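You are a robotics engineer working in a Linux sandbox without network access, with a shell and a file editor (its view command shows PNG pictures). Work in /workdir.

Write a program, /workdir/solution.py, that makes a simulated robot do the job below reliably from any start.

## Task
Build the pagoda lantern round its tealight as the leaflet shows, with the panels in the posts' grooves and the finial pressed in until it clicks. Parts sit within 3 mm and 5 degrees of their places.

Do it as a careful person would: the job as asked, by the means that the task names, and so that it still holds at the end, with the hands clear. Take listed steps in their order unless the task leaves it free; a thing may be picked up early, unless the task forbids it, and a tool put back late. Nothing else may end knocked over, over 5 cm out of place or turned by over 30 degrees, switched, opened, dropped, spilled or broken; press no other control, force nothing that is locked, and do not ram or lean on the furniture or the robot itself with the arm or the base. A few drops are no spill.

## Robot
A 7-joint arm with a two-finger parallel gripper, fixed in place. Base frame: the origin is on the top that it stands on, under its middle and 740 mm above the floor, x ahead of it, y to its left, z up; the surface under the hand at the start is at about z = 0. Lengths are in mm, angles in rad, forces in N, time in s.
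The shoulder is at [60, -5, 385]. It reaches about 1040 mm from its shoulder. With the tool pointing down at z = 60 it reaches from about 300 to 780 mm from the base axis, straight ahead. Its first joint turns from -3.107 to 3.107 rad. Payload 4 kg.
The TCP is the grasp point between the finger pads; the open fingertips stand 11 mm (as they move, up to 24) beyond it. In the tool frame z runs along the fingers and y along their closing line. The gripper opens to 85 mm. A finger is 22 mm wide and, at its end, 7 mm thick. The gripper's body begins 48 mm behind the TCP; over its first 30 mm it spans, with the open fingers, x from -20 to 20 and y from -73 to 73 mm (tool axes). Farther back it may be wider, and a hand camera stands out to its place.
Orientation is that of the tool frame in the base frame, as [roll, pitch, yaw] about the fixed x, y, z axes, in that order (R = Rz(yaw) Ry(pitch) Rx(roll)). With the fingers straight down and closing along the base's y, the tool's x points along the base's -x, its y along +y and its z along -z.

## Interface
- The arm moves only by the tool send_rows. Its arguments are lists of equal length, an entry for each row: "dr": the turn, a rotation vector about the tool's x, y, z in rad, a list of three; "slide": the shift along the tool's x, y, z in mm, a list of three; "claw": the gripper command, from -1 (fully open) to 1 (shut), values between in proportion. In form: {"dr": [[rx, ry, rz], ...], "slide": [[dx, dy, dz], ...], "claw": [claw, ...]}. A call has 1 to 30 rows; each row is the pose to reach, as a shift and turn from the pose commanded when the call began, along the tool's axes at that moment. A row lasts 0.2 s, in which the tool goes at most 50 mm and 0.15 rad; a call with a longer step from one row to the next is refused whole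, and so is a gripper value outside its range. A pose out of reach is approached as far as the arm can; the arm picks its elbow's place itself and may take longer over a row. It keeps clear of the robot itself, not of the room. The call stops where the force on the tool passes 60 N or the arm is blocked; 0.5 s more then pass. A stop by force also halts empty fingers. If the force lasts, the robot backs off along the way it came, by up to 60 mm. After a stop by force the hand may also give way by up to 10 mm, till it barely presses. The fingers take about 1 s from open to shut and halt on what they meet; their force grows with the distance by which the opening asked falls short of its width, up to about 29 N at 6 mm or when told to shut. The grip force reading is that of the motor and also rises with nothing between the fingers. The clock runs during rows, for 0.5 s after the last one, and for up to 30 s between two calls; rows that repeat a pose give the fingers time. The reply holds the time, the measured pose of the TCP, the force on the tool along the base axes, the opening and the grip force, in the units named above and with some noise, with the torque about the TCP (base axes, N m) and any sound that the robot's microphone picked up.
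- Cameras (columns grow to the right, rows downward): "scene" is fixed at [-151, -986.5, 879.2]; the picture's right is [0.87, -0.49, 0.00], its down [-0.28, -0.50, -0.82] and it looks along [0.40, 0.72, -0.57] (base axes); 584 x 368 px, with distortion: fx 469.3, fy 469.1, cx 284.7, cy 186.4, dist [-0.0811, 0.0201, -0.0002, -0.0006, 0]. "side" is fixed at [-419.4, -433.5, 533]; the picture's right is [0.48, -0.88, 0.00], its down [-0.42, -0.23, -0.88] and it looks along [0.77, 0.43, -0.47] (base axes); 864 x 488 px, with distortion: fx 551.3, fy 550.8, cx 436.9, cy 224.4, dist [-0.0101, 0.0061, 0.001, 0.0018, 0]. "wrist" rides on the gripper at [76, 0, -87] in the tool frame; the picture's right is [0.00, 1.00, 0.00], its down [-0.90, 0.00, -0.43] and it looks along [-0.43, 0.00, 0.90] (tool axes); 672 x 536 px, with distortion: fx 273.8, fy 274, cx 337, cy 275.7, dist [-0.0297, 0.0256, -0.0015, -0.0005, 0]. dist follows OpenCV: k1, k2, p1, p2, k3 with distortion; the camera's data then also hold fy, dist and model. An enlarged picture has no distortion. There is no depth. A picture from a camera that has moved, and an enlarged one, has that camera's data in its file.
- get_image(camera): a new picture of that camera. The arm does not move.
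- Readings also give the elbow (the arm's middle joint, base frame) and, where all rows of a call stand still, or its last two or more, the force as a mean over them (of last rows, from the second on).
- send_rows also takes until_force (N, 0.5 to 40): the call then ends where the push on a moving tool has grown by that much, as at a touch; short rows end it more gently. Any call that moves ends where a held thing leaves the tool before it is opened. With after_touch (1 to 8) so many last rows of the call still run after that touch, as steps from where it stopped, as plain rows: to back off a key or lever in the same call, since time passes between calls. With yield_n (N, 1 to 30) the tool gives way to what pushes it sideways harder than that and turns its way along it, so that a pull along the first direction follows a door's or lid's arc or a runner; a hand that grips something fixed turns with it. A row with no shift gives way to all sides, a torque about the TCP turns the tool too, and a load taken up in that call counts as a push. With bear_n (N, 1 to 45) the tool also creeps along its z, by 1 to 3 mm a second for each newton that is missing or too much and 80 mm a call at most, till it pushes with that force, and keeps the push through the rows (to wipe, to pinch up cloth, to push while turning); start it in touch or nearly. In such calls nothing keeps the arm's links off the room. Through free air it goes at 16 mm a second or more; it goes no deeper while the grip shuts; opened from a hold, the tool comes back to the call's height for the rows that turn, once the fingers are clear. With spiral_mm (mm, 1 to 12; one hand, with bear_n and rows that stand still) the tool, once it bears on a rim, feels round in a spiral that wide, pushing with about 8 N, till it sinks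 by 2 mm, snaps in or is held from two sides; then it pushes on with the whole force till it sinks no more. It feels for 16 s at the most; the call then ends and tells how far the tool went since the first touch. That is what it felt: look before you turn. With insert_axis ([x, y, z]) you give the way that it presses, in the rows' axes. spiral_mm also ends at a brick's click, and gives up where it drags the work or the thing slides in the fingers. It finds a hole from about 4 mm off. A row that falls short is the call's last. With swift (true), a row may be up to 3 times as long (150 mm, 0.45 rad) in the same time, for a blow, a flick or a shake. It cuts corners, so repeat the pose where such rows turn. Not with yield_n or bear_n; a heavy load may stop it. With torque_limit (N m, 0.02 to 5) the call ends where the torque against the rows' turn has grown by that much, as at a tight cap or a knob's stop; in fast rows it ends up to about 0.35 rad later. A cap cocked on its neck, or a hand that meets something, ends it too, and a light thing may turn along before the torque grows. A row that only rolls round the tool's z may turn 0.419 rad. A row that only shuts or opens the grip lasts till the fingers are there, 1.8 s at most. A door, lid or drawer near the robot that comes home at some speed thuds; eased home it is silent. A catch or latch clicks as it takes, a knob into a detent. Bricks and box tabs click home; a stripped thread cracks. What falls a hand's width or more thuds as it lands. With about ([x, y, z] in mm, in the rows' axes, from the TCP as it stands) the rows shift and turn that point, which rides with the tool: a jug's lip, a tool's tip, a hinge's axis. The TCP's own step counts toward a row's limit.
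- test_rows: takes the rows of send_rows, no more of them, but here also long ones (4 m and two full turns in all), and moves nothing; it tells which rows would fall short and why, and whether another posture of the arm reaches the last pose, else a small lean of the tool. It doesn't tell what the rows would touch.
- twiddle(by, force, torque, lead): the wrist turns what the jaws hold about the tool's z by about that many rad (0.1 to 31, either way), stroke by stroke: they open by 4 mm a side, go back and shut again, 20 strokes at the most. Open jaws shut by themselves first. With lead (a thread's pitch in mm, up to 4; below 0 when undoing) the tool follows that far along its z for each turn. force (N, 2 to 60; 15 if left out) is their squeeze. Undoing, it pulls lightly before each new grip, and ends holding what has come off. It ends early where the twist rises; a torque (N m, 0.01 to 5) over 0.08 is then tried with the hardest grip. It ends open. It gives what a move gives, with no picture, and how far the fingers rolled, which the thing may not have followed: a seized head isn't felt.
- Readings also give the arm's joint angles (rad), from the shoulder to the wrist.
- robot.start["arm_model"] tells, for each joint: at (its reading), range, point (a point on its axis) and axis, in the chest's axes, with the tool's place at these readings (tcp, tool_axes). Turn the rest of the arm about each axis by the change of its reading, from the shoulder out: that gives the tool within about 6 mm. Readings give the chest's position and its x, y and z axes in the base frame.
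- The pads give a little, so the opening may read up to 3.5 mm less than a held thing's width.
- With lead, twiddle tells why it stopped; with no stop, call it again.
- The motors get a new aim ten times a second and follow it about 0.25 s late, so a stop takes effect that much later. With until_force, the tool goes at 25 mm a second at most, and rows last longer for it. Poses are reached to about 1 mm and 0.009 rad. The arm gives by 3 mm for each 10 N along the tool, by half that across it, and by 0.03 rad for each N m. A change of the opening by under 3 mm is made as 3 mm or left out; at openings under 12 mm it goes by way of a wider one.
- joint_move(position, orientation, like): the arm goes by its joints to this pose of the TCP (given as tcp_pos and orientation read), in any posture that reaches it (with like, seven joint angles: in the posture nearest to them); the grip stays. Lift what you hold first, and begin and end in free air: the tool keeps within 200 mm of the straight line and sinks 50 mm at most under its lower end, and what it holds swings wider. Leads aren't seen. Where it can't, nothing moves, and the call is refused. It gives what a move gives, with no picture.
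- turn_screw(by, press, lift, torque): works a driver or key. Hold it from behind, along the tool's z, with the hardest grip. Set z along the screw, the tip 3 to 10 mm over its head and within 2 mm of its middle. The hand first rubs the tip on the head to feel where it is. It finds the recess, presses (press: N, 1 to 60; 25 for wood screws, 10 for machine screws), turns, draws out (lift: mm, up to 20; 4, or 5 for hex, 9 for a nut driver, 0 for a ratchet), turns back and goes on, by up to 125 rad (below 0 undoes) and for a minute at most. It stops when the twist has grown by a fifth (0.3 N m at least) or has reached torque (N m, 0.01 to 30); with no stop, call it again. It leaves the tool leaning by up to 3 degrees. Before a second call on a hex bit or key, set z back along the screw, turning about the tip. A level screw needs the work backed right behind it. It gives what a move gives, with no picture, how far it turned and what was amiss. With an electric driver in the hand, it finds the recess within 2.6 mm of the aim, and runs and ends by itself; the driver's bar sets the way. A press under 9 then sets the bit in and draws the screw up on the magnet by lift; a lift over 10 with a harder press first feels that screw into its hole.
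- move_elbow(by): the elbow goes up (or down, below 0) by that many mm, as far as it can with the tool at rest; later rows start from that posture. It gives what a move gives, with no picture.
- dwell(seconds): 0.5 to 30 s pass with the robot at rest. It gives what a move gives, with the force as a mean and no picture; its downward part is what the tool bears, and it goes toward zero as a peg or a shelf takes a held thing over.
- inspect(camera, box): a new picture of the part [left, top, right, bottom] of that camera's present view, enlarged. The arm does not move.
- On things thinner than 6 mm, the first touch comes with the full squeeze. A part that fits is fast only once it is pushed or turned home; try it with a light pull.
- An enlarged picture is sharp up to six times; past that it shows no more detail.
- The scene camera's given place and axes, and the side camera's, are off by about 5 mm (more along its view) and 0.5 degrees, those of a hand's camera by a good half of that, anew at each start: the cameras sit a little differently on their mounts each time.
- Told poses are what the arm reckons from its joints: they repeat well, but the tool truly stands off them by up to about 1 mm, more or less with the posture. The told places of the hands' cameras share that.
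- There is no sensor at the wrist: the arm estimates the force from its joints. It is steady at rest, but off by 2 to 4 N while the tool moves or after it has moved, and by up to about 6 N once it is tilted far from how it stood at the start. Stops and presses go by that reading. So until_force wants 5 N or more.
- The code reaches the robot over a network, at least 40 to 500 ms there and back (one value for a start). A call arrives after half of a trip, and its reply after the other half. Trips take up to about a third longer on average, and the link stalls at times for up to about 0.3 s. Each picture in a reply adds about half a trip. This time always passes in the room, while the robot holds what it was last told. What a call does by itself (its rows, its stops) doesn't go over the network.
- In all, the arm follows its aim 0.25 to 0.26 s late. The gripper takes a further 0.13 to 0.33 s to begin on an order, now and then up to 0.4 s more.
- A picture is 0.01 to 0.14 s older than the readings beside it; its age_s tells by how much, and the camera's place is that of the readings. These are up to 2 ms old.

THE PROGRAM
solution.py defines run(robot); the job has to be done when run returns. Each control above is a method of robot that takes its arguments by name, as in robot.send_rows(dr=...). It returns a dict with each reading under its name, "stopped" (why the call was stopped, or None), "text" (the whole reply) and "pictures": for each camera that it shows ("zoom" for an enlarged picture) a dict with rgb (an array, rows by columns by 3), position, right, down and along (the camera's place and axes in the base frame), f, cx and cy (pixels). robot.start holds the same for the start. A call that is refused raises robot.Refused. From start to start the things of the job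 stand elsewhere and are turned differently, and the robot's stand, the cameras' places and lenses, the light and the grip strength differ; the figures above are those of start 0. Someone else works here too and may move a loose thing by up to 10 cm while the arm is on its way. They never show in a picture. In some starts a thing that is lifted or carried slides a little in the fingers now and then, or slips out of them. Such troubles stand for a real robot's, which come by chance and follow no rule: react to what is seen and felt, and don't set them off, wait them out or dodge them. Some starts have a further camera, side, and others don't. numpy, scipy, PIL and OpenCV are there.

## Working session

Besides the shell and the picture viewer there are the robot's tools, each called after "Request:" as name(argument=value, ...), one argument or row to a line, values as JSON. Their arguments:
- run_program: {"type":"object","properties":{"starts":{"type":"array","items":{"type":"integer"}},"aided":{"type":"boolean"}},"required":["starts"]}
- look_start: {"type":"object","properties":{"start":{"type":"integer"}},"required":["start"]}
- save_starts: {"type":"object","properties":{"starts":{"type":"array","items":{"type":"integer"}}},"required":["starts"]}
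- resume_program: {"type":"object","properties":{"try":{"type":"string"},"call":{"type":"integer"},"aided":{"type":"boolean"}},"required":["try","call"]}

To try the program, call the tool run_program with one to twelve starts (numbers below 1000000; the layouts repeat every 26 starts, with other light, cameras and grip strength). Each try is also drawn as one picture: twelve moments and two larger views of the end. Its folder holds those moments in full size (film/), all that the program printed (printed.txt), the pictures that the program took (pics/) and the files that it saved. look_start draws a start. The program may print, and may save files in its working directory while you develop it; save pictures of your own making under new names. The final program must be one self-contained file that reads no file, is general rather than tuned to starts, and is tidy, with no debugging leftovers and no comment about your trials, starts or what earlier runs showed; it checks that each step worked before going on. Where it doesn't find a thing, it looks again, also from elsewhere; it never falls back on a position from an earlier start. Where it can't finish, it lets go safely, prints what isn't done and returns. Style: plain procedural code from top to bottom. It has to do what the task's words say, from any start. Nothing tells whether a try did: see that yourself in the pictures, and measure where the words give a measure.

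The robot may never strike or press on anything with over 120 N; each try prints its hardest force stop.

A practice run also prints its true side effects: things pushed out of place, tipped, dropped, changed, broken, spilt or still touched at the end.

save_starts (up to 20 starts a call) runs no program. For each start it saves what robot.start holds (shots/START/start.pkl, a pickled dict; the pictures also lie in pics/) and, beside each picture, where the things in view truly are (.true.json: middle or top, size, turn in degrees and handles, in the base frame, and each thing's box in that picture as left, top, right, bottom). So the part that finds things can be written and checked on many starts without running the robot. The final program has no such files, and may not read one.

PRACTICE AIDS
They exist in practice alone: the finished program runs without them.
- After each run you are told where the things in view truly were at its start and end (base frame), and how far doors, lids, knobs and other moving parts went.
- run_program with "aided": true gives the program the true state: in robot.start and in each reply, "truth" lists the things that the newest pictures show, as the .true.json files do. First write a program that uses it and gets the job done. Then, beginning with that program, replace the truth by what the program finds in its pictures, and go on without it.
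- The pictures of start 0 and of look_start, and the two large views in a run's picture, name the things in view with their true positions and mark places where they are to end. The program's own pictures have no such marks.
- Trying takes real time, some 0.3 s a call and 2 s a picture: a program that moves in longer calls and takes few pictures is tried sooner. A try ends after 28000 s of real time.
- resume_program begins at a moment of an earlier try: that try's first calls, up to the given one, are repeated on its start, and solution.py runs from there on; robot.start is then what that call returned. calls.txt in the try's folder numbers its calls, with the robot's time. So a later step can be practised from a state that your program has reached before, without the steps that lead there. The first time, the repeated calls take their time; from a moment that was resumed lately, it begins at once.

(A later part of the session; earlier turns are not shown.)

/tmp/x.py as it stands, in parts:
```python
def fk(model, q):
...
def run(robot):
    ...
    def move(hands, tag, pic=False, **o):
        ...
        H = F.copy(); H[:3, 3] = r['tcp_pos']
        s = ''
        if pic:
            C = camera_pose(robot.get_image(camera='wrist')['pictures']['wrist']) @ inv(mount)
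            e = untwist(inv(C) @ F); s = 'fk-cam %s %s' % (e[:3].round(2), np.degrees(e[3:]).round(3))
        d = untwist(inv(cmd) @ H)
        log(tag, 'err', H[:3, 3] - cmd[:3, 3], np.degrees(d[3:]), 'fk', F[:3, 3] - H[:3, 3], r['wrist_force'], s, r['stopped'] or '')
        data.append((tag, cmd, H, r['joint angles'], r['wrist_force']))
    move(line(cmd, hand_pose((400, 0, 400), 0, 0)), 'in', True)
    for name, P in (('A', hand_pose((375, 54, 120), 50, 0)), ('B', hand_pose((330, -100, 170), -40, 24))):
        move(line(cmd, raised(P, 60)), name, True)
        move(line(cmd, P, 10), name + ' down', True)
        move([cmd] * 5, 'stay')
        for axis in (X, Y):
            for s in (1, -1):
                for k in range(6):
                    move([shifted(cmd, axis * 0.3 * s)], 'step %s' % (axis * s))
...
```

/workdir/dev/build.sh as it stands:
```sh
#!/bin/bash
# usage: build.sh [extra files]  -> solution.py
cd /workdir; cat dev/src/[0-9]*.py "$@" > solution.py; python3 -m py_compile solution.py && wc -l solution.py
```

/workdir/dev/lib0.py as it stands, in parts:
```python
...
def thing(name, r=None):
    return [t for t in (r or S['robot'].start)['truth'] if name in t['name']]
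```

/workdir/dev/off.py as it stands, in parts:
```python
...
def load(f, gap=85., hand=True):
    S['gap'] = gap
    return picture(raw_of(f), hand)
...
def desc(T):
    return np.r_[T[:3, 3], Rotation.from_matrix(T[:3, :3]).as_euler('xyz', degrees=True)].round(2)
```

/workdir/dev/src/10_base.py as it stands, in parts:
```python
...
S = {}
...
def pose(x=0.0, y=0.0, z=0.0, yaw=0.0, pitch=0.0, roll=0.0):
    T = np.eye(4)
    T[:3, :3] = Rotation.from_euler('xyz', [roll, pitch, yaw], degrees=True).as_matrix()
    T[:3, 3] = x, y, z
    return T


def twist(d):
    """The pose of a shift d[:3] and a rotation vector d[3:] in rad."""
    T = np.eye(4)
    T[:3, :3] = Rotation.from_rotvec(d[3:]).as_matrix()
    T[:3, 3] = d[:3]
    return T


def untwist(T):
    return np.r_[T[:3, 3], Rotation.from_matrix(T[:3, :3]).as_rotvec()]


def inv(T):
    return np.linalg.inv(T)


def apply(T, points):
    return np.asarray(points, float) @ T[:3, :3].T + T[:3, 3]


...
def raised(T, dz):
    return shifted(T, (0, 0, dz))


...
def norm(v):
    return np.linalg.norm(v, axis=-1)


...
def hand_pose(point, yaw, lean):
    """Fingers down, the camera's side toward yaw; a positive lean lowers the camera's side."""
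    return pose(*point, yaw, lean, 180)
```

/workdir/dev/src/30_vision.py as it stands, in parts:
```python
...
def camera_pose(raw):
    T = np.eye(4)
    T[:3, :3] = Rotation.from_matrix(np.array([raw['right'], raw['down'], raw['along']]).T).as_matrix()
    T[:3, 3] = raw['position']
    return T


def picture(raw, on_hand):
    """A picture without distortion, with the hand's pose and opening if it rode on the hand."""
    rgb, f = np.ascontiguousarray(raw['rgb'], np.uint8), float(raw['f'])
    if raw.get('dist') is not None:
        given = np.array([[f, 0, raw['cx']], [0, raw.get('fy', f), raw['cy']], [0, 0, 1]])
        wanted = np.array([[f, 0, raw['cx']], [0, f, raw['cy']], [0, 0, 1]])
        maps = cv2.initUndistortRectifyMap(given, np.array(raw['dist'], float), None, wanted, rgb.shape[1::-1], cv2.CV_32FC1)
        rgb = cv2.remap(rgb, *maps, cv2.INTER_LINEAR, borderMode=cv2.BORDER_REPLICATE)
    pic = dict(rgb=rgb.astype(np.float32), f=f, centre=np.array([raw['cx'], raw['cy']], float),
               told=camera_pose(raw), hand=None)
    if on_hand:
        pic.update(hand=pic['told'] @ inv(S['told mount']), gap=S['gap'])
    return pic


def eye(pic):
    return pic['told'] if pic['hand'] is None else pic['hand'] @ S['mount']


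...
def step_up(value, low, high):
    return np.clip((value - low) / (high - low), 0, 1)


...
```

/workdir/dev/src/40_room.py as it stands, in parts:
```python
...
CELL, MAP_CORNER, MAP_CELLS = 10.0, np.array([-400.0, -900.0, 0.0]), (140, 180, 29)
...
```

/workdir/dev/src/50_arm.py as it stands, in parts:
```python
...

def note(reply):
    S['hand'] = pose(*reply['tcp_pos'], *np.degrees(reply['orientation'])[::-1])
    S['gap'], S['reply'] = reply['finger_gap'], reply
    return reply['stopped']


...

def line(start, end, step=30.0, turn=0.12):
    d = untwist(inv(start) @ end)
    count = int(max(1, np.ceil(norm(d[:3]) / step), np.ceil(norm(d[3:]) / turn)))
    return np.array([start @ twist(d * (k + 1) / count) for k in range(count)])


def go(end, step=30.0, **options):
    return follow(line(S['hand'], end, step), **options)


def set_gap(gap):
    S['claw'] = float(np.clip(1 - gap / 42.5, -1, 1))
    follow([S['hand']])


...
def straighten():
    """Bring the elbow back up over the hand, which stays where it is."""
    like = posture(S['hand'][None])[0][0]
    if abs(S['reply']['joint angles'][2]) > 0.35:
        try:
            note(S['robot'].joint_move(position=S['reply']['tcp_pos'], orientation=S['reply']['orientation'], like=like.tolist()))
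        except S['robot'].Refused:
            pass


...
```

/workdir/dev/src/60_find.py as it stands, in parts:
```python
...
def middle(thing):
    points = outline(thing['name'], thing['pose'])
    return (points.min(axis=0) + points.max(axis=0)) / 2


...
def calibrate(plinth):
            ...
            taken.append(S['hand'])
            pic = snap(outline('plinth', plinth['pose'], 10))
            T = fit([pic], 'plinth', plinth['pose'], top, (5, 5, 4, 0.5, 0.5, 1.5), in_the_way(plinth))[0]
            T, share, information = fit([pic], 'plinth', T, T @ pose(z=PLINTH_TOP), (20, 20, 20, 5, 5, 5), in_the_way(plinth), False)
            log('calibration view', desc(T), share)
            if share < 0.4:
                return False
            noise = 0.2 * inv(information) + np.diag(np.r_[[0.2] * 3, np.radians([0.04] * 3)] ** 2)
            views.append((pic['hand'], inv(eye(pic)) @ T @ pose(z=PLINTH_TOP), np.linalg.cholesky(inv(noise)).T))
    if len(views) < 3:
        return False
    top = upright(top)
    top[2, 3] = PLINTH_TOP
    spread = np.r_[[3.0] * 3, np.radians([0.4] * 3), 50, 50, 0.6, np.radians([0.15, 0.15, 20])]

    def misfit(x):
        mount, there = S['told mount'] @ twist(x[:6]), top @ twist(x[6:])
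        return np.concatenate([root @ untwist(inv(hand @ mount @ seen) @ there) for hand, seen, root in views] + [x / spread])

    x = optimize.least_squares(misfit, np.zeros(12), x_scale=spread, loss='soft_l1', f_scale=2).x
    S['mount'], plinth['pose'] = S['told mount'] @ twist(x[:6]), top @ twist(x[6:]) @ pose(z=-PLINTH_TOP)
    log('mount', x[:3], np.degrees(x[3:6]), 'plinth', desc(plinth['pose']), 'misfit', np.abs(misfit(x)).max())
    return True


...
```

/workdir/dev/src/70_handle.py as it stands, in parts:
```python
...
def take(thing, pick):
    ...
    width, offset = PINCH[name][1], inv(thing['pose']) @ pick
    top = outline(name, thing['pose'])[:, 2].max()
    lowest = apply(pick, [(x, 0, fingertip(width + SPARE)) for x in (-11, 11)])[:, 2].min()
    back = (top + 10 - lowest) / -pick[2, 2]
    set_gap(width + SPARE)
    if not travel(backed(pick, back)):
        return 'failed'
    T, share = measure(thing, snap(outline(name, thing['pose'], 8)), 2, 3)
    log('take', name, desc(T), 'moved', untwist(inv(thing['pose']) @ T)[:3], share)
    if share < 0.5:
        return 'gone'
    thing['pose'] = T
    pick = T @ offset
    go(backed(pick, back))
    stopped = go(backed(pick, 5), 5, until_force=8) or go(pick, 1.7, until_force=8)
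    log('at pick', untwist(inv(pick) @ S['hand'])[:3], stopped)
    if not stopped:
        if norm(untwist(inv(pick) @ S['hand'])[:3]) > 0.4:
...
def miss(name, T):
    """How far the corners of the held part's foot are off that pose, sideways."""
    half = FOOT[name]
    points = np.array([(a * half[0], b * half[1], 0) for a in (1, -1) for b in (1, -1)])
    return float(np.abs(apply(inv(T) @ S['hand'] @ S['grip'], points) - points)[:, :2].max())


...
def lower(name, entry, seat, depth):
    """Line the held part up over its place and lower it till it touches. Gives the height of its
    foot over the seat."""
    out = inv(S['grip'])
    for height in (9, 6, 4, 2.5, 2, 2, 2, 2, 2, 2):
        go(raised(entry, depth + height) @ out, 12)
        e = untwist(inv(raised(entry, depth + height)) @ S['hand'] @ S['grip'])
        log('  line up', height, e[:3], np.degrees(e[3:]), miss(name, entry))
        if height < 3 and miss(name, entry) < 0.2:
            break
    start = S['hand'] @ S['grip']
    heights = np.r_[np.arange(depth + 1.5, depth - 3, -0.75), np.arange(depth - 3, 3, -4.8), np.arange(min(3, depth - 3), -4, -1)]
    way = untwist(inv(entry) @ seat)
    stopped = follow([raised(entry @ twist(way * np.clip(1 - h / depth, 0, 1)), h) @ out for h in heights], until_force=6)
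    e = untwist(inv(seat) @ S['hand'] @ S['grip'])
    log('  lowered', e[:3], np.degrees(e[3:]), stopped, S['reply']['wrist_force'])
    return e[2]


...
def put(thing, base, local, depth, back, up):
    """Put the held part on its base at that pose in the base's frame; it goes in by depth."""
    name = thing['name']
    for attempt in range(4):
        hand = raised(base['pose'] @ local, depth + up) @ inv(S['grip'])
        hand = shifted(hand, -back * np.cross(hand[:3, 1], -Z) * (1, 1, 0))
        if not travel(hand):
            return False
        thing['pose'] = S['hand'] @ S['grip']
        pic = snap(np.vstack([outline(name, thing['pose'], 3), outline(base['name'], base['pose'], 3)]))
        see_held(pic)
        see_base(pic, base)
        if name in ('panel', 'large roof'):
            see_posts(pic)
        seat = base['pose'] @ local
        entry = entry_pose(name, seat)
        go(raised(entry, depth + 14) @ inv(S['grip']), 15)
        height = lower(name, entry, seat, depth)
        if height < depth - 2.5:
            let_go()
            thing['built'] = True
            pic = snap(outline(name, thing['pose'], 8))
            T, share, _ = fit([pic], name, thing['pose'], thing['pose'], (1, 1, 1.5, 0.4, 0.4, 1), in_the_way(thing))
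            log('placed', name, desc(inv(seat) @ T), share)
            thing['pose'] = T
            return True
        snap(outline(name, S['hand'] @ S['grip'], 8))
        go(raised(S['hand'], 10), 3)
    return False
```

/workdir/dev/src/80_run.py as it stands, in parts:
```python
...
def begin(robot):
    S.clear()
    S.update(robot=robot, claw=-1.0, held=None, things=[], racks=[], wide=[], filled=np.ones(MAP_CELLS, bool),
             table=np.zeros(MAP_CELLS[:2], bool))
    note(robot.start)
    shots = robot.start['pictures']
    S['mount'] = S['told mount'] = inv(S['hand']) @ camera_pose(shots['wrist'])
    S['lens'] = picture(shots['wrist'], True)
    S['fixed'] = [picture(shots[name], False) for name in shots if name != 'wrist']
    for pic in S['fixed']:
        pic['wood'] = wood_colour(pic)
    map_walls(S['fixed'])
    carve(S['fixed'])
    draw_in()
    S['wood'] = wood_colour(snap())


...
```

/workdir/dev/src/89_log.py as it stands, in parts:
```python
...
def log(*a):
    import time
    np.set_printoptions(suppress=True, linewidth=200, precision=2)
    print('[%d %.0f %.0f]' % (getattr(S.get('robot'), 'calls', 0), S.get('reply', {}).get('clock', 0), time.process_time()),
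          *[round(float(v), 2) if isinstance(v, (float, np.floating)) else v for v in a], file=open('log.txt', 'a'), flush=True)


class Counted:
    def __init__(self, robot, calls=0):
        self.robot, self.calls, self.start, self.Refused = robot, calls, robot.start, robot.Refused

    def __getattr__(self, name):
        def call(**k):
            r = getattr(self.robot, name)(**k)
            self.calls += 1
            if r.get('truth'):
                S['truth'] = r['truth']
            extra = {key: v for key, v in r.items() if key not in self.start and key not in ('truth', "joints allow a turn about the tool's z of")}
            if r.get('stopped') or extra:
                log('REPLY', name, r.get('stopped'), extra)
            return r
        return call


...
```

```bash
cd /workdir; cut -d' ' -f4- runs/013_start22/log.txt | grep -v REPLY | cut -c1-190 | sed 's/  */ /g'
```

```text
in err [-0.5 0.1 -0.1] [-0.2 0.13 -0.09] fk [0.77 0.04 0.06] [-0.4, 0.1, 0.4] fk-cam [ 1.16 -0.17 -0.23] [-0.005 -0.038 0.074] 
A err [-0.7 0.9 -0.1] [0.16 0.09 0.07] fk [-0.31 0.68 -0.21] [-1.0, -0.2, 0.9] fk-cam [ 1.61 -0.83 -0.22] [ 0.11 -0.13 0. ] 
A down err [-0.2 -0. 0.2] [0.1 0.1 0.06] fk [0.76 0.27 0.14] [-1.9, 1.2, 1.7] fk-cam [ 1.05 0.87 -0.3 ] [ 0.09 -0.13 -0.05] 
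stay err [-0.2 -0. 0.1] [0.07 0.16 0.07] fk [ 0.52 0.28 -0.1 ] [-1.9, 1.1, 1.8] 
step [1. 0. 0.] err [-0.5 -0. 0.1] [0.07 0.16 0.07] fk [ 0.52 0.28 -0.1 ] [-1.9, 1.1, 1.9] 
step [1. 0. 0.] err [0.2 0.2 0.2] [0.11 0.12 0.07] fk [ 0.1 0.2 -0.08] [-1.7, 1.0, 2.3] 
step [1. 0. 0.] err [-0.1 0.2 0.2] [0.09 0.09 0.12] fk [ 0.13 -0.21 -0.14] [-1.7, 1.0, 2.3] 
step [1. 0. 0.] err [-0.4 0.2 0.2] [0.09 0.09 0.12] fk [ 0.13 -0.21 -0.14] [-1.7, 1.0, 2.2] 
step [1. 0. 0.] err [-0.7 0.2 0.2] [0.09 0.09 0.12] fk [ 0.13 -0.21 -0.14] [-1.7, 1.0, 2.3] 
step [1. 0. 0.] err [0.1 0.1 0.1] [0.11 0.11 0.29] fk [ 0.41 -0.21 -0.27] [-1.6, 1.2, 1.9] 
step [-1. -0. -0.] err [0.4 0.1 0.1] [-0.03 0.18 0.18] fk [ 1.09 -0.42 0.35] [-1.6, 1.2, 1.9] 
step [-1. -0. -0.] err [-0.2 0.4 0.4] [0.09 0.2 0.12] fk [ 0.33 0.06 -0.34] [-1.7, 1.1, 1.9] 
step [-1. -0. -0.] err [-0. 0.3 0.4] [0.09 0.09 0.12] fk [ 0.03 -0.31 -0.34] [-1.8, 1.0, 1.9] 
step [-1. -0. -0.] err [0.3 0.3 0.4] [0.09 0.09 0.12] fk [ 0.03 -0.31 -0.34] [-1.7, 1.0, 1.9] 
step [-1. -0. -0.] err [0.6 0.3 0.4] [0.09 0.09 0.12] fk [ 0.03 -0.31 -0.34] [-1.8, 1.1, 1.9] 
step [-1. -0. -0.] err [-0.1 0.1 0.2] [0.07 0.16 0.07] fk [ 0.42 0.18 -0.2 ] [-0.2, 1.1, 1.4] 
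step [0. 1. 0.] err [-0.1 -0.2 0.2] [0.07 0.16 0.07] fk [ 0.42 0.18 -0.2 ] [-0.2, 1.2, 1.3] 
step [0. 1. 0.] err [-0.1 -0.5 0.2] [0.07 0.16 0.07] fk [ 0.42 0.18 -0.2 ] [-0.2, 1.1, 1.3] 
step [0. 1. 0.] err [-0.3 0.4 0. ] [0.11 0.16 0.17] fk [ 0.3 0.07 -0. ] [-0.6, 0.7, 1.4] 
step [0. 1. 0.] err [-0.4 0.1 0. ] [0.11 0.16 0.12] fk [ 0.4 0.07 -0. ] [-0.6, 0.7, 1.5] 
step [0. 1. 0.] err [-0.4 -0.2 0. ] [0.11 0.16 0.12] fk [ 0.4 0.07 -0. ] [-0.6, 0.6, 1.5] 
step [0. 1. 0.] err [-0.2 0.4 0. ] [0.04 0.25 0.09] fk [1.16 0.63 0.16] [-1.3, 0.8, 1.3] 
step [-0. -1. -0.] err [-0.1 -0.3 0.1] [0.11 0.16 0.12] fk [ 0.1 0.17 -0.1 ] [-1.6, 0.9, 1.0] 
step [-0. -1. -0.] err [-0.1 -0. 0.1] [0.11 0.16 0.12] fk [ 0.1 0.17 -0.1 ] [-1.6, 1.0, 1.0] 
step [-0. -1. -0.] err [-0.1 0.3 0.1] [0.11 0.16 0.12] fk [ 0.1 0.17 -0.1 ] [-1.6, 0.9, 1.0] 
step [-0. -1. -0.] err [-0.1 0.6 0.1] [0.11 0.16 0.12] fk [ 0.1 0.17 -0.1 ] [-1.6, 1.0, 1.0] 
step [-0. -1. -0.] err [-0.2 -0.1 0.1] [0.07 0.16 0.07] fk [ 0.52 0.08 -0.1 ] [-1.9, 1.4, 1.1] 
step [-0. -1. -0.] err [-0.2 0.2 0.1] [0.07 0.16 0.07] fk [ 0.52 0.08 -0.1 ] [-2.0, 1.4, 1.1] 
down 3 err [0. 0.1 0.3] [0.12 0.23 0.08] fk [ 0.76 0.84 -0.06] [-2.1, 1.5, 1.0] 
down 3 err [-0.4 -0. -0.2] [0.15 0.02 0.11] fk [-0.28 -0.15 -0.28] [-2.7, 0.8, 1.9] 
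down 3 err [ 0.4 -0.2 0.3] [0.05 0.18 0.06] fk [0.21 0.33 0.04] [-2.3, 1.1, 3.3] 
down 3 err [0.4 0.1 0.4] [0.07 0.13 0.09] fk [ 0.09 -0.07 0.02] [-1.6, 1.1, 1.7] 
down 3 err [ 0. -0.5 0.5] [ 0.12 0.1 -0.01] fk [-0.07 0.56 -0.06] [-2.1, 0.9, 1.4] 
down 3 err [0.1 0.5 0.5] [0.13 0.2 0.08] fk [0.43 0.44 0.11] [-2.4, 0.8, 1.2] 
down 3 err [-0.2 0.1 0. ] [0.12 0.09 0.14] fk [ 0.23 0.23 -0.27] [-0.6, 0.9, 1.3] 
down 3 err [ 0. 0.3 -0.2] [0.13 0.04 0.06] fk [-0.45 -0.27 -0.09] [-1.3, 0.9, 2.1] 
x3 1 err [0.1 0.1 0.3] [0.07 0.14 0.17] fk [ 0.46 -0.21 -0.11] [-3.0, 0.1, 1.6] 
x3 -1 err [-0.2 0.3 -0.1] [0.13 0.16 0.06] fk [ 0.12 0.22 -0.18] [-0.9, 0.8, 1.2] 
x3 1 err [0.1 0.2 0. ] [0.07 0.14 0.17] fk [ 0.46 -0.31 0.19] [-1.6, 1.0, 0.9] 
x3 -1 err [-0.1 0.1 0.2] [0.11 0.13 0.1 ] fk [ 0.07 -0.01 -0.54] [-1.0, 0.7, 1.0] 
dither err [-0.2 -0.4 0. ] [0.11 0.14 0.12] fk [ 0.02 0.04 -0.49] [-0.6, 1.6, 0.5] 
away err [0. 0.6 0.8] [0.05 0.25 0.18] fk [ 0.99 0.54 -0.03] [-3.2, 0.8, 0.3] 
back err [ 0. -0. -0.1] [0.1 0.13 0.07] fk [ 0.69 -0.27 -0.07] [-0.4, 1.8, 1.8] 
dither err [-0.4 -0.4 -0.2] [0.06 0.21 0.18] fk [0.61 0.15 0.33] [0.3, 0.9, -0.1] 
away err [0.1 0.1 0.2] [0.02 0.13 0.18] fk [ 0.73 -0.3 -0.04] [-1.1, -0.6, 0.1] 
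back err [-0.2 -0. -0.2] [0.15 0.14 0.13] fk [-0.03 0.18 -0.15] [-2.8, 0.4, 0.8] 
dither err [ 0.1 -0.2 -0.2] [0.15 0.14 0.07] fk [-0.33 0.38 -0.15] [-0.9, 1.6, 0.1] 
away err [0. 0.1 0. ] [-0.04 0.2 0.02] fk [1.2 0.31 0.35] [-1.0, 0.1, -0.2] 
back err [-0.4 -0. 0.2] [0.09 0.1 0.13] fk [ 0.19 -0.21 0.07] [-1.0, 0.9, 1.5] 
up err [-0.2 0.6 0.1] [-0.01 0.08 0.04] fk [ 0.39 -0.14 -0.38] [-1.5, 0.9, -0.6] 
B err [-0.5 -0.3 0.5] [ 0.47 -0.1 0.18] fk [-0.09 0.19 -0.33] [-1.4, 1.7, 0.7] fk-cam [ 0.68 -0.16 -0.24] [ 0.1 -0.2 0.25] 
B down err [-0.4 0.5 -0.3] [ 0.28 0. -0.1 ] fk [ 0.7 -0.08 -0.13] [-1.4, 1.2, 1.8] fk-cam [ 1.56 -0.68 0. ] [-0.05 -0.11 0.04] 
stay err [-0.2 0.4 0.1] [ 0.29 0.06 -0.1 ] fk [ 0.67 -0.12 -0.25] [-1.4, 1.2, 1.8] 
step [1. 0. 0.] err [-0.5 0.4 0.1] [ 0.29 0.18 -0.1 ] fk [ 1.01 -0.38 0.29] [-1.3, 1.1, 1.9] 
step [1. 0. 0.] err [0.3 0.6 0.2] [ 0.33 -0.02 -0.08] fk [-0.19 0.35 -0.01] [-1.0, 0.8, 1.6] 
step [1. 0. 0.] err [-0.1 0.5 0.2] [ 0.33 -0.02 -0.08] fk [-0.09 0.45 -0.01] [-1.0, 0.8, 1.6] 
step [1. 0. 0.] err [-0.4 0.5 0.2] [ 0.33 -0.02 -0.08] fk [-0.09 0.45 -0.01] [-1.0, 0.8, 1.6] 
step [1. 0. 0.] err [0.5 0.7 0.4] [ 0.31 0.03 -0.11] fk [ 0.2 0.15 -0.09] [-2.2, 1.2, 0.8] 
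step [1. 0. 0.] err [0.1 0.7 0.4] [ 0.36 0.03 -0.01] fk [ 0.1 -0.4 -0.09] [-2.1, 1.2, 0.8] 
step [-1. -0. -0.] err [0.4 0.7 0.4] [ 0.36 0.03 -0.01] fk [ 0.1 -0.4 -0.09] [-2.1, 1.2, 0.7] 
step [-1. -0. -0.] err [0.7 0.7 0.4] [ 0.36 0.03 -0.01] fk [ 0.1 -0.4 -0.09] [-2.1, 1.2, 0.7] 
step [-1. -0. -0.] err [-0.3 0.5 0.2] [ 0.37 0.08 -0.08] fk [ 0.66 0.27 -0.24] [-1.7, 0.6, 0.4] 
step [-1. -0. -0.] err [0.1 0.5 0.2] [ 0.33 -0.02 -0.08] fk [ 0.01 0.45 -0.01] [-1.8, 0.7, 0.3] 
step [-1. -0. -0.] err [0.4 0.5 0.2] [ 0.33 -0.02 -0.08] fk [ 0.01 0.45 -0.01] [-1.7, 0.6, 0.4] 
step [-1. -0. -0.] err [-0.5 0.4 0.2] [ 0.27 0.01 -0.1 ] fk [ 0.24 0.27 -0.55] [-0.9, 1.3, 0.6] 
step [0. 1. 0.] err [-0.4 0.1 0.2] [ 0.27 0.01 -0.1 ] fk [ 0.14 0.27 -0.55] [-0.9, 1.3, 0.6] 
step [0. 1. 0.] err [-0.4 -0.2 0.2] [ 0.27 0.01 -0.1 ] fk [ 0.14 0.27 -0.55] [-0.9, 1.3, 0.6] 
step [0. 1. 0.] err [-0.4 -0.5 0.2] [ 0.27 0.01 -0.1 ] fk [ 0.14 0.27 -0.55] [-0.9, 1.3, 0.7] 
step [0. 1. 0.] err [-0.4 0.3 -0.1] [ 0.3 -0.02 -0.04] fk [-0.24 0.12 0.3 ] [-0.5, 0.1, 0.3] 
step [0. 1. 0.] err [-0.3 -0.1 0. ] [ 0.3 -0.02 -0.04] fk [-0.34 0.22 0.2 ] [-0.4, 0.0, 0.2] 
step [0. 1. 0.] err [-0.4 -0.4 -0.1] [ 0.3 -0.02 -0.04] fk [-0.24 0.22 0.3 ] [-0.5, 0.0, 0.2] 
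step [-0. -1. -0.] err [-0.4 -0.1 -0.1] [ 0.3 -0.02 -0.04] fk [-0.24 0.22 0.3 ] [-0.4, 0.1, 0.2] 
step [-0. -1. -0.] err [-0.4 0.2 0. ] [ 0.3 -0.02 -0.04] fk [-0.24 0.22 0.2 ] [-0.5, 0.1, 0.2] 
step [-0. -1. -0.] err [-0.4 0.5 0. ] [ 0.3 -0.02 -0.04] fk [-0.24 0.22 0.2 ] [-0.4, 0.1, 0.2] 
step [-0. -1. -0.] err [-0.2 -0.3 0. ] [ 0.36 -0.02 -0.15] fk [ 0.13 0.83 -0.28] [-0.8, -0.4, 0.5] 
step [-0. -1. -0.] err [-0.2 0.1 0. ] [ 0.36 -0.02 -0.04] fk [ 0.13 0.73 -0.28] [-0.8, -0.3, 0.5] 
step [-0. -1. -0.] err [-0.2 0.4 0. ] [ 0.36 -0.02 -0.04] fk [ 0.13 0.73 -0.28] [-0.9, -0.3, 0.5] 
down 3 err [-0.3 0.5 0.1] [ 0.35 -0.01 -0.04] fk [ 0.54 0.1 -0.31] [-1.4, 0.6, 0.7] 
down 3 err [0.1 0.4 0.3] [ 0.36 0.09 -0.06] fk [ 0.98 -0.09 0.14] [-1.6, 0.9, 1.3] 
down 3 err [-0.1 0.2 -0.2] [ 0.28 -0.12 -0.13] fk [-0.25 0.94 -0.21] [-2.4, 0.6, 1.1] 
down 3 err [ 0.1 0.3 -0. ] [ 0.24 0. -0.13] fk [0.1 0.01 0.13] [-3.0, 0.6, 1.4] 
down 3 err [-0.4 -0.2 0.3] [ 0.27 0.07 -0.09] fk [ 0.79 -0.17 -0.37] [-2.3, 0.4, 2.0] 
down 3 err [-0.3 -0.1 0.2] [ 0.29 0.01 -0.12] fk [ 0.42 0.21 -0.28] [-1.3, 0.6, 1.8] 
down 3 err [-0.1 -0.1 1. ] [ 0.37 0.16 -0.01] fk [ 0.97 -0.57 0.26] [-1.0, 0.7, 1.6] 
down 3 err [-0.1 -0.2 0.6] [ 0.31 0. -0.07] fk [0.15 0.04 0.01] [-1.6, 0.1, 2.1] 
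x3 1 err [-0.5 -0.1 1.1] [ 0.32 -0.03 -0.12] fk [-0.06 0.48 -0.24] [-2.2, -0.7, 0.9] 
x3 -1 err [ 0.2 -0.1 0.6] [ 0.31 0. -0.07] fk [-0.15 -0.06 0.01] [-0.6, 0.5, 1.1] 
x3 1 err [-0.5 0.1 0.8] [ 0.3 -0.03 -0.17] fk [0.04 0.55 0.06] [-1.7, 0.0, 1.4] 
x3 -1 err [-0.5 -0. 0.5] [ 0.32 -0.03 0. ] fk [ 0.13 0.47 -0.22] [-1.1, 0.4, 0.6] 
dither err [0. 0.2 0.6] [0.33 0.09 0. ] fk [ 0. -0.02 0.22] [-1.5, 0.9, 0.8] 
away err [-0.1 0.2 0.7] [ 0.3 0. -0.01] fk [-0.35 -0. -0.21] [-1.5, -0.2, -1.3] 
back err [-0.4 -0. 0.8] [ 0.27 0.08 -0.13] fk [ 0.67 -0.38 0.14] [-1.2, 0.6, 0.5] 
dither err [-0.2 0.9 0.2] [ 0.36 0.04 -0.11] fk [ 0.44 -0.15 -0.25] [-2.5, 0.2, -0.2] 
away err [-0.4 0.4 0.7] [ 0.28 0.14 -0.21] fk [ 0.47 -0.02 0.02] [-0.2, -1.0, 0.4] 
back err [ 0. -0.2 0.3] [ 0.29 -0.05 -0.08] fk [0.09 0.77 0.04] [-1.2, 0.7, 2.2] 
dither err [-0.1 0.2 0.4] [ 0.3 0.06 -0.09] fk [0.09 0.39 0.21] [-1.2, 0.1, 0.7] 
away err [0.4 0.1 0.3] [ 0.38 0. -0.12] fk [ 0.09 0.55 -0.18] [-3.4, 0.7, -0.4] 
back err [-0.8 -0.5 0.3] [ 0.29 0.05 -0.23] fk [0.39 0.31 0.15] [-1.0, 1.6, -0.5] 
up err [-0.5 0.6 1.2] [0.13 0.18 0.03] fk [0.67 0.14 0.36] [-1.3, 0.5, -1.3] 
```

```bash
cd /workdir; python3 - <<'E'
s=open('/tmp/x.py').read()
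i=s.index("    move(line(cmd, hand_pose((400")
s=s[:i]+'''    def look(tag):
        for kind in range(2):
            r = robot.get_image(camera='wrist') if kind == 0 else robot.inspect(camera='wrist', box=[200, 200, 400, 360])
            C = camera_pose(list(r['pictures'].values())[0])
            F = fk(model, r['joint angles'])
            H = C @ inv(mount)
            log(tag, 'tcp in hand', apply(inv(H), r['tcp_pos']), 'fk rot', np.degrees(untwist(inv(H) @ F)[3:]), 'cmd rot', np.degrees(untwist(inv(H) @ cmd)[3:]), 'cmd pos', untwist(inv(H) @ cmd)[:3], r['joint angles'])
    log(mount, robot.start['joint angles'], model['at'], robot.start['tcp_pos'], model['tcp'], robot.start['chest position'])
    look('start')
    for P in (hand_pose((400, 0, 400), 100, 0), hand_pose((400, 0, 400), 0, 0), hand_pose((375, 54, 220), 50, 0), hand_pose((330, -100, 170), -40, 24), hand_pose((330, -300, 170), -90, -24), hand_pose((530, -300, 370), 0, -24)):
        move(line(cmd, P), 'go')
        look('there')
'''
open('/tmp/x.py','w').write(s)
E
dev/build.sh /tmp/x.py;  grep -v guess runs/012_start22/log.txt | cut -c1-200 | grep -v REPLY | sed -n '36,60p'
```

```text
1458 solution.py
[84 209 28]   line up 9 [ 0.9  -0.55  0.89] [-0.19  0.14  0.19] 0.92
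[85 210 28]   line up 6 [-0.46  0.44  0.09] [ 0.26 -0.17  0.08] 0.44
[86 211 28]   line up 4 [ 0.61 -0.2  -0.4 ] [ 0.01  0.06 -0.19] 0.63
[87 212 28]   line up 2.5 [-0.56  0.43 -0.01] [-0.03 -0.05 -0.19] 0.55
[88 213 28]   line up 2 [ 0.55 -0.48  0.48] [-0.08 -0.03  0.29] 0.56
[89 214 28]   line up 2 [-0.46  0.26 -0.61] [-0.01  0.01 -0.19] 0.45
[90 215 28]   line up 2 [ 0.33 -0.39  0.69] [-0.01  0.01 -0.19] 0.39
[91 216 28]   line up 2 [-0.61  0.13 -0.71] [-0.09 -0.02  0.36] 0.6
[92 218 28]   line up 2 [ 0.28 -0.47  0.49] [-0.01  0.01 -0.19] 0.48
[93 218 28]   line up 2 [-0.46  0.26  0.09] [-0.01  0.01 -0.19] 0.45
[94 221 28]   lowered [ 0.17 -0.06  3.89] [-0.06  0.03  0.35] stopped in row 8: the force on the tool changed by as much as was asked; the commanded pose now lies on the row's line, as far along as th
[98 224 28] held tealight [-0.46  0.3   0.45] [-0.05 -0.15  0.03] 0.99
[98 224 28] base plinth [374.43  54.11   0.93   0.07  -0.12  50.57] [-0.01 -0.18  0.19] 0.98
[100 227 28]   line up 9 [-0.33  0.8   0.04] [-0.13  0.01 -0.29] 0.78
[101 228 28]   line up 6 [-0.07 -0.7   0.32] [-0.16 -0.23  0.19] 0.72
[102 229 28]   line up 4 [0.03 0.79 0.28] [ 0.08  0.23 -0.34] 0.77
[103 230 28]   line up 2.5 [ 0.12 -0.12 -0.73] [0.08 0.23 0.17] 0.13
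[104 233 28]   lowered [-0.12 -0.3   3.22] [-0.09 -0.2   0.17] stopped in row 10: the force on the tool changed by as much as was asked; the commanded pose now lies on the row's line, as far along as 
[108 236 28] held tealight [ 0.48 -0.46  0.63] [ 0.01  0.16 -0.01] 0.99
[108 236 28] base plinth [374.21  54.23   0.79   0.07  -0.1   50.56] [-0.05  0.25 -0.14] 0.98
[110 239 28]   line up 9 [-0.42 -0.43 -0.35] [0.02 0.06 0.18] 0.45
[111 240 28]   line up 6 [ 0.31 -0.14  0.35] [0.02 0.06 0.18] 0.33
[112 241 28]   line up 4 [-0.38  0.49 -0.25] [ 0.12  0.02 -0.38] 0.48
[113 242 28]   line up 2.5 [ 0.48 -0.46  0.55] [0.02 0.06 0.18] 0.49
[114 243 28]   line up 2 [-0.23 -0.08 -0.35] [0.02 0.06 0.18] 0.22
```

Request:
run_program(
  starts=[22],
  aided=true,
)

```text
start 22: the program crashed; ended at 0 s after 1 calls; force stops 0; side effects: none; picture: runs/014_start22/film.png
truly, at the start (base frame, mm): lantern plinth middle [375.0, 54.0, 12.0], turned -129.0 degrees; battery tealight middle [314.0, -60.0, 17.0], turned 178.0 degrees; grooved post middle [669.0, 181.0, 66.0], turned -135.0 degrees; fretwork panel middle [545.0, 284.0, 57.0], turned -135.0 degrees; grooved post middle [631.0, 143.0, 66.0], turned -135.0 degrees; fretwork panel middle [466.0, 204.0, 57.0], turned -135.0 degrees; grooved post middle [593.0, 105.0, 66.0], turned -135.0 degrees; fretwork panel middle [602.0, 227.0, 57.0], turned -135.0 degrees; grooved post middle [554.0, 66.0, 66.0], turned -135.0 degrees; fretwork panel middle [523.0, 148.0, 57.0], turned -135.0 degrees; large roof middle [289.0, -207.0, 27.0], turned 45.0 degrees; upper storey middle [363.0, -404.0, 25.0], turned 28.0 degrees; small roof middle [57.0, -440.0, 23.0], turned 51.0 degrees; brass finial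 middle [180.0, -281.0, 10.0], turned -26.0 degrees; leaflet middle [689.0, -49.0, 133.0], turned -123.0 degrees
truly, at the end (base frame, mm): lantern plinth middle [375.0, 54.0, 12.0], turned -129.0 degrees; battery tealight middle [314.0, -60.0, 17.0], turned 178.0 degrees; grooved post middle [669.0, 181.0, 66.0], turned -135.0 degrees; fretwork panel middle [545.0, 284.0, 57.0], turned -135.0 degrees; grooved post middle [631.0, 143.0, 66.0], turned -135.0 degrees; fretwork panel middle [466.0, 204.0, 57.0], turned -135.0 degrees; grooved post middle [593.0, 105.0, 66.0], turned -135.0 degrees; fretwork panel middle [602.0, 227.0, 57.0], turned -135.0 degrees; grooved post middle [554.0, 66.0, 66.0], turned -135.0 degrees; fretwork panel middle [523.0, 148.0, 57.0], turned -135.0 degrees; large roof middle [289.0, -207.0, 27.0], turned 45.0 degrees; upper storey middle [363.0, -404.0, 25.0], turned 28.0 degrees; small roof middle [57.0, -440.0, 23.0], turned 51.0 degrees; brass finial middle [180.0, -281.0, 10.0], turned -26.0 degrees; leaflet middle [689.0, -49.0, 133.0], turned -123.0 degrees
Traceback (most recent call last):
  File "solution.py", line 1455, in run
    look('start')
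    ~~~~^^^^^^^^^
  File "solution.py", line 1451, in look
    F = fk(model, r['joint angles'])
                  ~^^^^^^^^^^^^^^^^
KeyError: 'joint angles'
```

```bash
cd /workdir; python3 - <<'E'
s=open('/tmp/x.py').read()
s=s.replace("""            F = fk(model, r['joint angles'])
            H = C""","""            if tag == 'start': log(r['text'], list(r))
            r = robot.dwell(seconds=0.5)
            F = fk(model, r['joint angles'])
            H = C""")
open('/tmp/x.py','w').write(s)
E
dev/build.sh /tmp/x.py
```

```text
1460 solution.py
```

Request:
run_program(
  starts=[22],
  aided=true,
)

```text
start 22: the program ran to its end; ended at 45 s after 34 calls; force stops 0; side effects: none; picture: runs/015_start22/film.png
truly, at the start (base frame, mm): lantern plinth middle [375.0, 54.0, 12.0], turned -129.0 degrees; battery tealight middle [314.0, -60.0, 17.0], turned 178.0 degrees; grooved post middle [669.0, 181.0, 66.0], turned -135.0 degrees; fretwork panel middle [545.0, 284.0, 57.0], turned -135.0 degrees; grooved post middle [631.0, 143.0, 66.0], turned -135.0 degrees; fretwork panel middle [466.0, 204.0, 57.0], turned -135.0 degrees; grooved post middle [593.0, 105.0, 66.0], turned -135.0 degrees; fretwork panel middle [602.0, 227.0, 57.0], turned -135.0 degrees; grooved post middle [554.0, 66.0, 66.0], turned -135.0 degrees; fretwork panel middle [523.0, 148.0, 57.0], turned -135.0 degrees; large roof middle [289.0, -207.0, 27.0], turned 45.0 degrees; upper storey middle [363.0, -404.0, 25.0], turned 28.0 degrees; small roof middle [57.0, -440.0, 23.0], turned 51.0 degrees; brass finial middle [180.0, -281.0, 10.0], turned -26.0 degrees; leaflet middle [689.0, -49.0, 133.0], turned -123.0 degrees
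truly, at the end (base frame, mm): lantern plinth middle [375.0, 54.0, 12.0], turned -129.0 degrees; battery tealight middle [314.0, -60.0, 17.0], turned 178.0 degrees; grooved post middle [669.0, 181.0, 66.0], turned -135.0 degrees; fretwork panel middle [545.0, 284.0, 57.0], turned -135.0 degrees; grooved post middle [631.0, 143.0, 66.0], turned -135.0 degrees; fretwork panel middle [466.0, 204.0, 57.0], turned -135.0 degrees; grooved post middle [593.0, 105.0, 66.0], turned -135.0 degrees; fretwork panel middle [602.0, 227.0, 57.0], turned -135.0 degrees; grooved post middle [554.0, 66.0, 66.0], turned -135.0 degrees; fretwork panel middle [523.0, 148.0, 57.0], turned -135.0 degrees; large roof middle [289.0, -207.0, 27.0], turned 45.0 degrees; upper storey middle [363.0, -404.0, 25.0], turned 28.0 degrees; small roof middle [57.0, -440.0, 23.0], turned 51.0 degrees; brass finial middle [180.0, -281.0, 10.0], turned -26.0 degrees; leaflet middle [689.0, -49.0, 133.0], turned -123.0 degrees
```

```bash
cd /workdir; cat runs/015_start22/log.txt | cut -c1-260 | sed 's/  */ /g'
```

```text
[0 0 1] [[ -0. -0.9 -0.43 76.75]
 [ 1. -0. -0. 0.08]
 [ 0. -0.43 0.9 -87.15]
 [ 0. 0. 0. 1. ]] [-0.621, 0.749, -1.192, 1.403, 0.691, 1.443, 2.583] [-0.62046, 0.74875, -1.19241, 1.40394, 0.69167, 1.44339, 2.58361] [546.6, -2.1, 351.7] [546.6, -1.9, -32.9] [0.3, -0.0, 384.7]
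[0 0 1] taken ['stopped', 'text', 'taken', 'truth', 'pictures']
[0 0 1] start tcp in hand [-0.12 -0.27 -0.12] fk rot [-0.04 -0.03 0.15] cmd rot [ 0.02 -0.01 0.03] cmd pos [-0.12 -0.27 -0.12] [-0.621, 0.749, -1.192, 1.403, 0.691, 1.443, 2.583]
[0 0 1] 3.34 times; it has an f, cx and cy of its own ['stopped', 'text', '3.34 times; it has an f, cx and cy of its own', 'truth', 'pictures']
[0 0 1] start tcp in hand [-0.01 -0.01 -0.01] fk rot [-0.06 -0.02 0.12] cmd rot [ 0. -0.01 0. ] cmd pos [-0.01 -0.01 -0.01] [-0.621, 0.749, -1.192, 1.403, 0.691, 1.443, 2.583]
[0 0 1] go err [-0.4 0.3 0.5] [-0.07 -0.14 0.34] fk [ 0.51 -0.29 0.12] [0.3, 0.4, -0.4] 
[0 0 1] there tcp in hand [ 0.38 0.75 -0.05] fk rot [ 0.05 0.02 -0.08] cmd rot [ 0.03 0.07 -0.06] cmd pos [0.07 0.8 0.35] [-0.869, 0.208, -1.033, 1.754, 0.187, 1.285, 1.538]
[0 0 1] there tcp in hand [ 0.39 0.61 -0.06] fk rot [ 0.04 0.01 -0.03] cmd rot [ 0.02 0.06 -0.01] cmd pos [0.08 0.65 0.34] [-0.869, 0.208, -1.033, 1.754, 0.187, 1.285, 1.538]
[0 0 1] go err [-0.2 0.1 0.2] [0.1 0.03 0.08] fk [0.69 0.66 0.04] [-1.5, 0.9, 0.4] 
[0 0 1] there tcp in hand [ 0.71 -0.1 -0.06] fk rot [ 0.07 -0.12 -0.09] cmd rot [-0.03 -0.09 -0.05] cmd pos [0.91 0.1 0.04] [-0.614, 0.143, -0.695, 1.761, 0.094, 1.272, -0.103]
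[0 0 1] there tcp in hand [ 0.72 -0.15 -0.15] fk rot [ 0.06 -0.11 -0.05] cmd rot [-0.03 -0.08 -0.01] cmd pos [ 0.92 0.05 -0.05] [-0.614, 0.143, -0.695, 1.761, 0.094, 1.272, -0.103]
[0 0 1] go err [-0.5 0.2 -0.2] [-0.02 -0.27 0.19] fk [ 0.05 -0.13 -0.21] [-2.3, 1.7, 1.2] 
[0 0 1] there tcp in hand [ 0.77 0.22 -0.19] fk rot [ 0.09 -0.08 -0.45] cmd rot [ 0.13 0.12 -0.29] cmd pos [0.52 0.69 0.01] [-0.428, 0.447, -0.784, 2.164, 0.489, 0.714, 0.188]
[0 0 1] there tcp in hand [ 0.57 0.26 -0.08] fk rot [ 0.11 -0.08 0.02] cmd rot [0.14 0.12 0.18] cmd pos [0.32 0.73 0.22] [-0.428, 0.447, -0.784, 2.164, 0.489, 0.714, 0.188]
[0 0 1] go err [-0.3 -0.3 0.5] [-0.12 -0.17 -0.15] fk [-0.19 0.07 -0.23] [-0.6, 2.1, 0.0] 
[0 0 1] there tcp in hand [ 0.71 -0.23 -0.43] fk rot [ 0. -0.11 0.04] cmd rot [-0.05 -0. 0.02] cmd pos [ 0.93 -0.73 0.13] [-0.709, 0.672, -0.351, 1.965, 0.11, 0.944, -0.396]
[0 0 1] there tcp in hand [ 0.69 -0.05 -0.36] fk rot [ 0.02 -0.13 0.11] cmd rot [-0.03 -0.03 0.08] cmd pos [ 0.97 -0.48 0.18] [-0.709, 0.672, -0.351, 1.965, 0.11, 0.944, -0.396]
[0 0 1] go err [ 0. -0.2 0.3] [ 0.15 -0.29 0.34] fk [ 0.41 -0.4 0.24] [-0.5, 1.4, 0.7] 
[0 0 1] there tcp in hand [-0.18 -0.38 0.11] fk rot [ 0. -0.01 -0.02] cmd rot [-0.07 0.16 -0.25] cmd pos [-0.14 -0.48 0.01] [-0.169, 0.574, 0.557, 2.272, 0.36, 0.127, -1.312]
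[0 0 1] there tcp in hand [ 0.05 -0.37 0.1 ] fk rot [0.02 0. 0.02] cmd rot [-0.05 0.17 -0.2 ] cmd pos [ 0.09 -0.47 0.01] [-0.169, 0.574, 0.557, 2.272, 0.36, 0.127, -1.312]
[0 0 1] go err [-0.4 0.2 0.7] [ 0.02 -0.1 -0.14] fk [ 0.64 -0.77 0.6 ] [-3.6, -0.1, -0.7] 
[0 0 1] there tcp in hand [ 0.16 -0.11 -0.17] fk rot [-0. -0.04 0. ] cmd rot [-0.12 0.01 -0.02] cmd pos [0.46 0.09 0.4 ] [-1.213, 0.52, -0.775, 1.532, 0.173, 0.864, 0.485]
[0 0 1] there tcp in hand [ 0.28 -0.11 -0.02] fk rot [ 0.03 -0.06 -0.03] cmd rot [-0.08 -0.01 -0.06] cmd pos [0.57 0.09 0.55] [-1.213, 0.52, -0.775, 1.532, 0.173, 0.864, 0.485]
```

```bash
cd /workdir; python3 - <<'E'
import re
def sub(f,a,b):
    s=open(f).read(); assert s.count(a)==1,(f,a,s.count(a)); open(f,'w').write(s.replace(a,b))
f='dev/src/50_arm.py'
s=open(f).read()
i,j=s.index('def note(reply):'),s.index('def line(start')
s=s[:i]+'''def tool_axes(angles):
    """The tool's axes at these joint angles, which are told more finely than its orientation."""
    model, R = S['model'], Rotation.identity()
    for axis, now, then in zip(model['axis'], angles, model['at']):
        R = R * Rotation.from_rotvec(np.array(axis) * (now - then))
    return (R * Rotation.from_matrix(np.array(model['tool_axes']).T)).as_matrix()


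def steer():
    """Draw the reckoned aim of the arm toward the hand: a little within the joints' play, else wholly."""
    d = untwist(inv(S['aim']) @ S['hand'])
    gains = 0.25 + 0.75 * np.array([step_up(norm(d[:3]), 0.9, 1.6), step_up(norm(d[3:]), 0.007, 0.014)])
    S['aim'] = S['aim'] @ twist(d * np.repeat(gains, 3))


def note(reply, passed=None):
    """Take in the readings after a move through these poses. Gives the reason if it was stopped."""
    S['hand'] = pose(*reply['tcp_pos'])
    S['hand'][:3, :3] = tool_axes(reply['joint angles'])
    S['gap'], S['reply'] = reply['finger_gap'], reply
    if passed is None:
        S['aim'] = S['hand']
    elif reply['stopped']:
        passed = np.concatenate([line(a, b, 0.5, 0.01) for a, b in zip([S['aim']] + passed, passed)])
        S['aim'] = passed[norm(passed[:, :3, 3] - S['hand'][:3, 3]).argmin()]
    else:
        S['aim'] = passed[-1]
    steer()
    return reply['stopped']


def follow(hands, **options):
    """Move through poses that lie a row apart and come to rest. Gives the reason if the move was stopped."""
    hands = list(hands) + [hands[-1]] * 3
    while hands:
        hands[:1] = line(S['aim'], hands[0], 45, 0.14)
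        rows = np.array([untwist(inv(S['aim']) @ T) for T in hands[:30]])
        count = int(np.argmax(np.r_[norm(rows[:, 3:]) > 2.6, True]))
        reply = S['robot'].send_rows(dr=rows[:count, 3:].tolist(), slide=rows[:count, :3].tolist(),
                                     claw=[S['claw']] * count, **options)
        if note(reply, hands[:count]):
            return reply['stopped']
        hands = hands[count:]
    return None


'''+s[j:]
open(f,'w').write(s)
sub(f,"follow(line(S['hand'], end, step), **options)","follow(line(S['aim'], end, step), **options)")
sub(f,"follow([S['hand']])","follow([S['aim']])")
sub(f,"orientation=S['reply']['orientation'], like","orientation=Rotation.from_matrix(S['hand'][:3, :3]).as_euler('xyz').tolist(), like")
f='dev/src/30_vision.py'
sub(f,"""        pic.update(hand=pic['told'] @ inv(S['told mount']), gap=S['gap'])
""","""        pic.update(hand=pic['told'] @ inv(S['told mount']), gap=S['gap'])
        pic['hand0'] = pic['hand'].copy()  # dev
        pic['hand'][:3, 3] = S['hand'][:3, 3]
        S['hand'] = pic['hand']
""")
f='dev/src/80_run.py'
sub(f,"table=np.zeros(MAP_CELLS[:2], bool))","table=np.zeros(MAP_CELLS[:2], bool), model=robot.start['arm_model'])")
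sub(f,"    note(robot.start)\n","    note(dict(robot.start, **{'joint angles': S['model']['at']}))\n")
f='dev/src/60_find.py'
sub(f,"views.append((pic['hand'], inv(eye(pic))","S.setdefault('h0', []).append(pic['hand0'])  # dev\n            views.append((pic['hand'], inv(eye(pic))")
sub(f,"    x = optimize.least_squares(misfit","""    keep = views  # dev
    views = [(h,) + v[1:] for h, v in zip(S.pop('h0')[-len(views):], views)]  # dev
    r = optimize.least_squares(misfit, np.zeros(12), x_scale=spread, loss='soft_l1', f_scale=2)  # dev
    log('cam anchored', r.cost, r.x[:3], np.degrees(r.x[3:6]), r.x[6:9])  # dev
    views = keep  # dev
    r = optimize.least_squares(misfit, np.zeros(12), x_scale=spread, loss='soft_l1', f_scale=2)  # dev
    log('tcp anchored', r.cost, r.x[:3], np.degrees(r.x[3:6]), r.x[6:9])  # dev
    x = optimize.least_squares(misfit""")
f='dev/src/89_log.py'
sub(f,"""            extra = {key: v for key, v in r.items() if key not in self.start and key not in ('truth', "joints allow a turn about the tool's z of")}
            if r.get('stopped') or extra:
                log('REPLY', name, r.get('stopped'), extra)""","""            extra = {key: v for key, v in r.items() if key not in KNOWN and not key.startswith('stopped in') and 'times; it' not in key}
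            if (r.get('stopped') and 'as much as was asked' not in r['stopped']) or extra:
                log('REPLY', name, r.get('stopped'), extra)""")
sub(f,"class Counted:","""KNOWN = ('stopped', 'text', 'clock', 'tcp_pos', 'orientation', 'wrist_force', 'ft_torque', 'finger_gap', 'grasp_force', 'joint angles', 'elbow',
         "joints allow a turn about the tool's z of", 'chest position', 'chest axes', 'truth', 'pictures', 'taken')


def true_of(thing):
    key = thing['name'].split()[-1] if 'roof' not in thing['name'] else thing['name']
    found = [t for t in S.get('truth', []) if key in t['name']]
    if not found:
        return None
    t = min(found, key=lambda t: norm(np.array(t['centre']) - middle(thing)))
    return t['centre'], t['yaw'], t['tilt'], t['foot_top_z']


class Counted:""")
f='dev/src/70_handle.py'
s=open(f).read()
i,j=s.index("    for height in (9, 6, 4"),s.index("    heights = np.r_")
s=s[:i]+'''    for height in (4, 2.5, 2, 2):
        go(raised(entry, depth + height) @ out, 12)
        e = untwist(inv(raised(entry, depth + height)) @ S['hand'] @ S['grip'])
        log('  line up', height, e[:3], np.degrees(e[3:]), miss(name, entry))
        if height < 3 and miss(name, entry) < 0.3:
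            break
'''+s[j:]
open(f,'w').write(s)
sub(f,"e[:3], np.degrees(e[3:]), stopped, S['reply']['wrist_force'])","e[:3], np.degrees(e[3:]), bool(stopped), S['reply']['wrist_force'], 'z', (S['hand'] @ S['grip'])[2, 3])")
sub(f,"if height < depth - 2.5:","if height < depth - 1.5:")
sub(f,"log('placed', name, desc(inv(seat) @ T), share)","log('placed', name, desc(inv(seat) @ T), share, desc(T), 'true', true_of(thing))")
sub(f,"untwist(inv(thing['pose']) @ T)[:3], share)\n    if share < 0.5:","untwist(inv(thing['pose']) @ T)[:3], share, 'true', true_of(thing))\n    if share < 0.5:")
E
cat dev/off.py | grep -n "def load" ; sed -i "s/    S\['gap'\] = gap$/    S['gap'] = gap; S['hand'] = camera_pose(raw_of(f)) @ inv(S['told mount'])/" dev/off.py; dev/build.sh
```

```text
12:def load(f, gap=85., hand=True):
1460 solution.py
```

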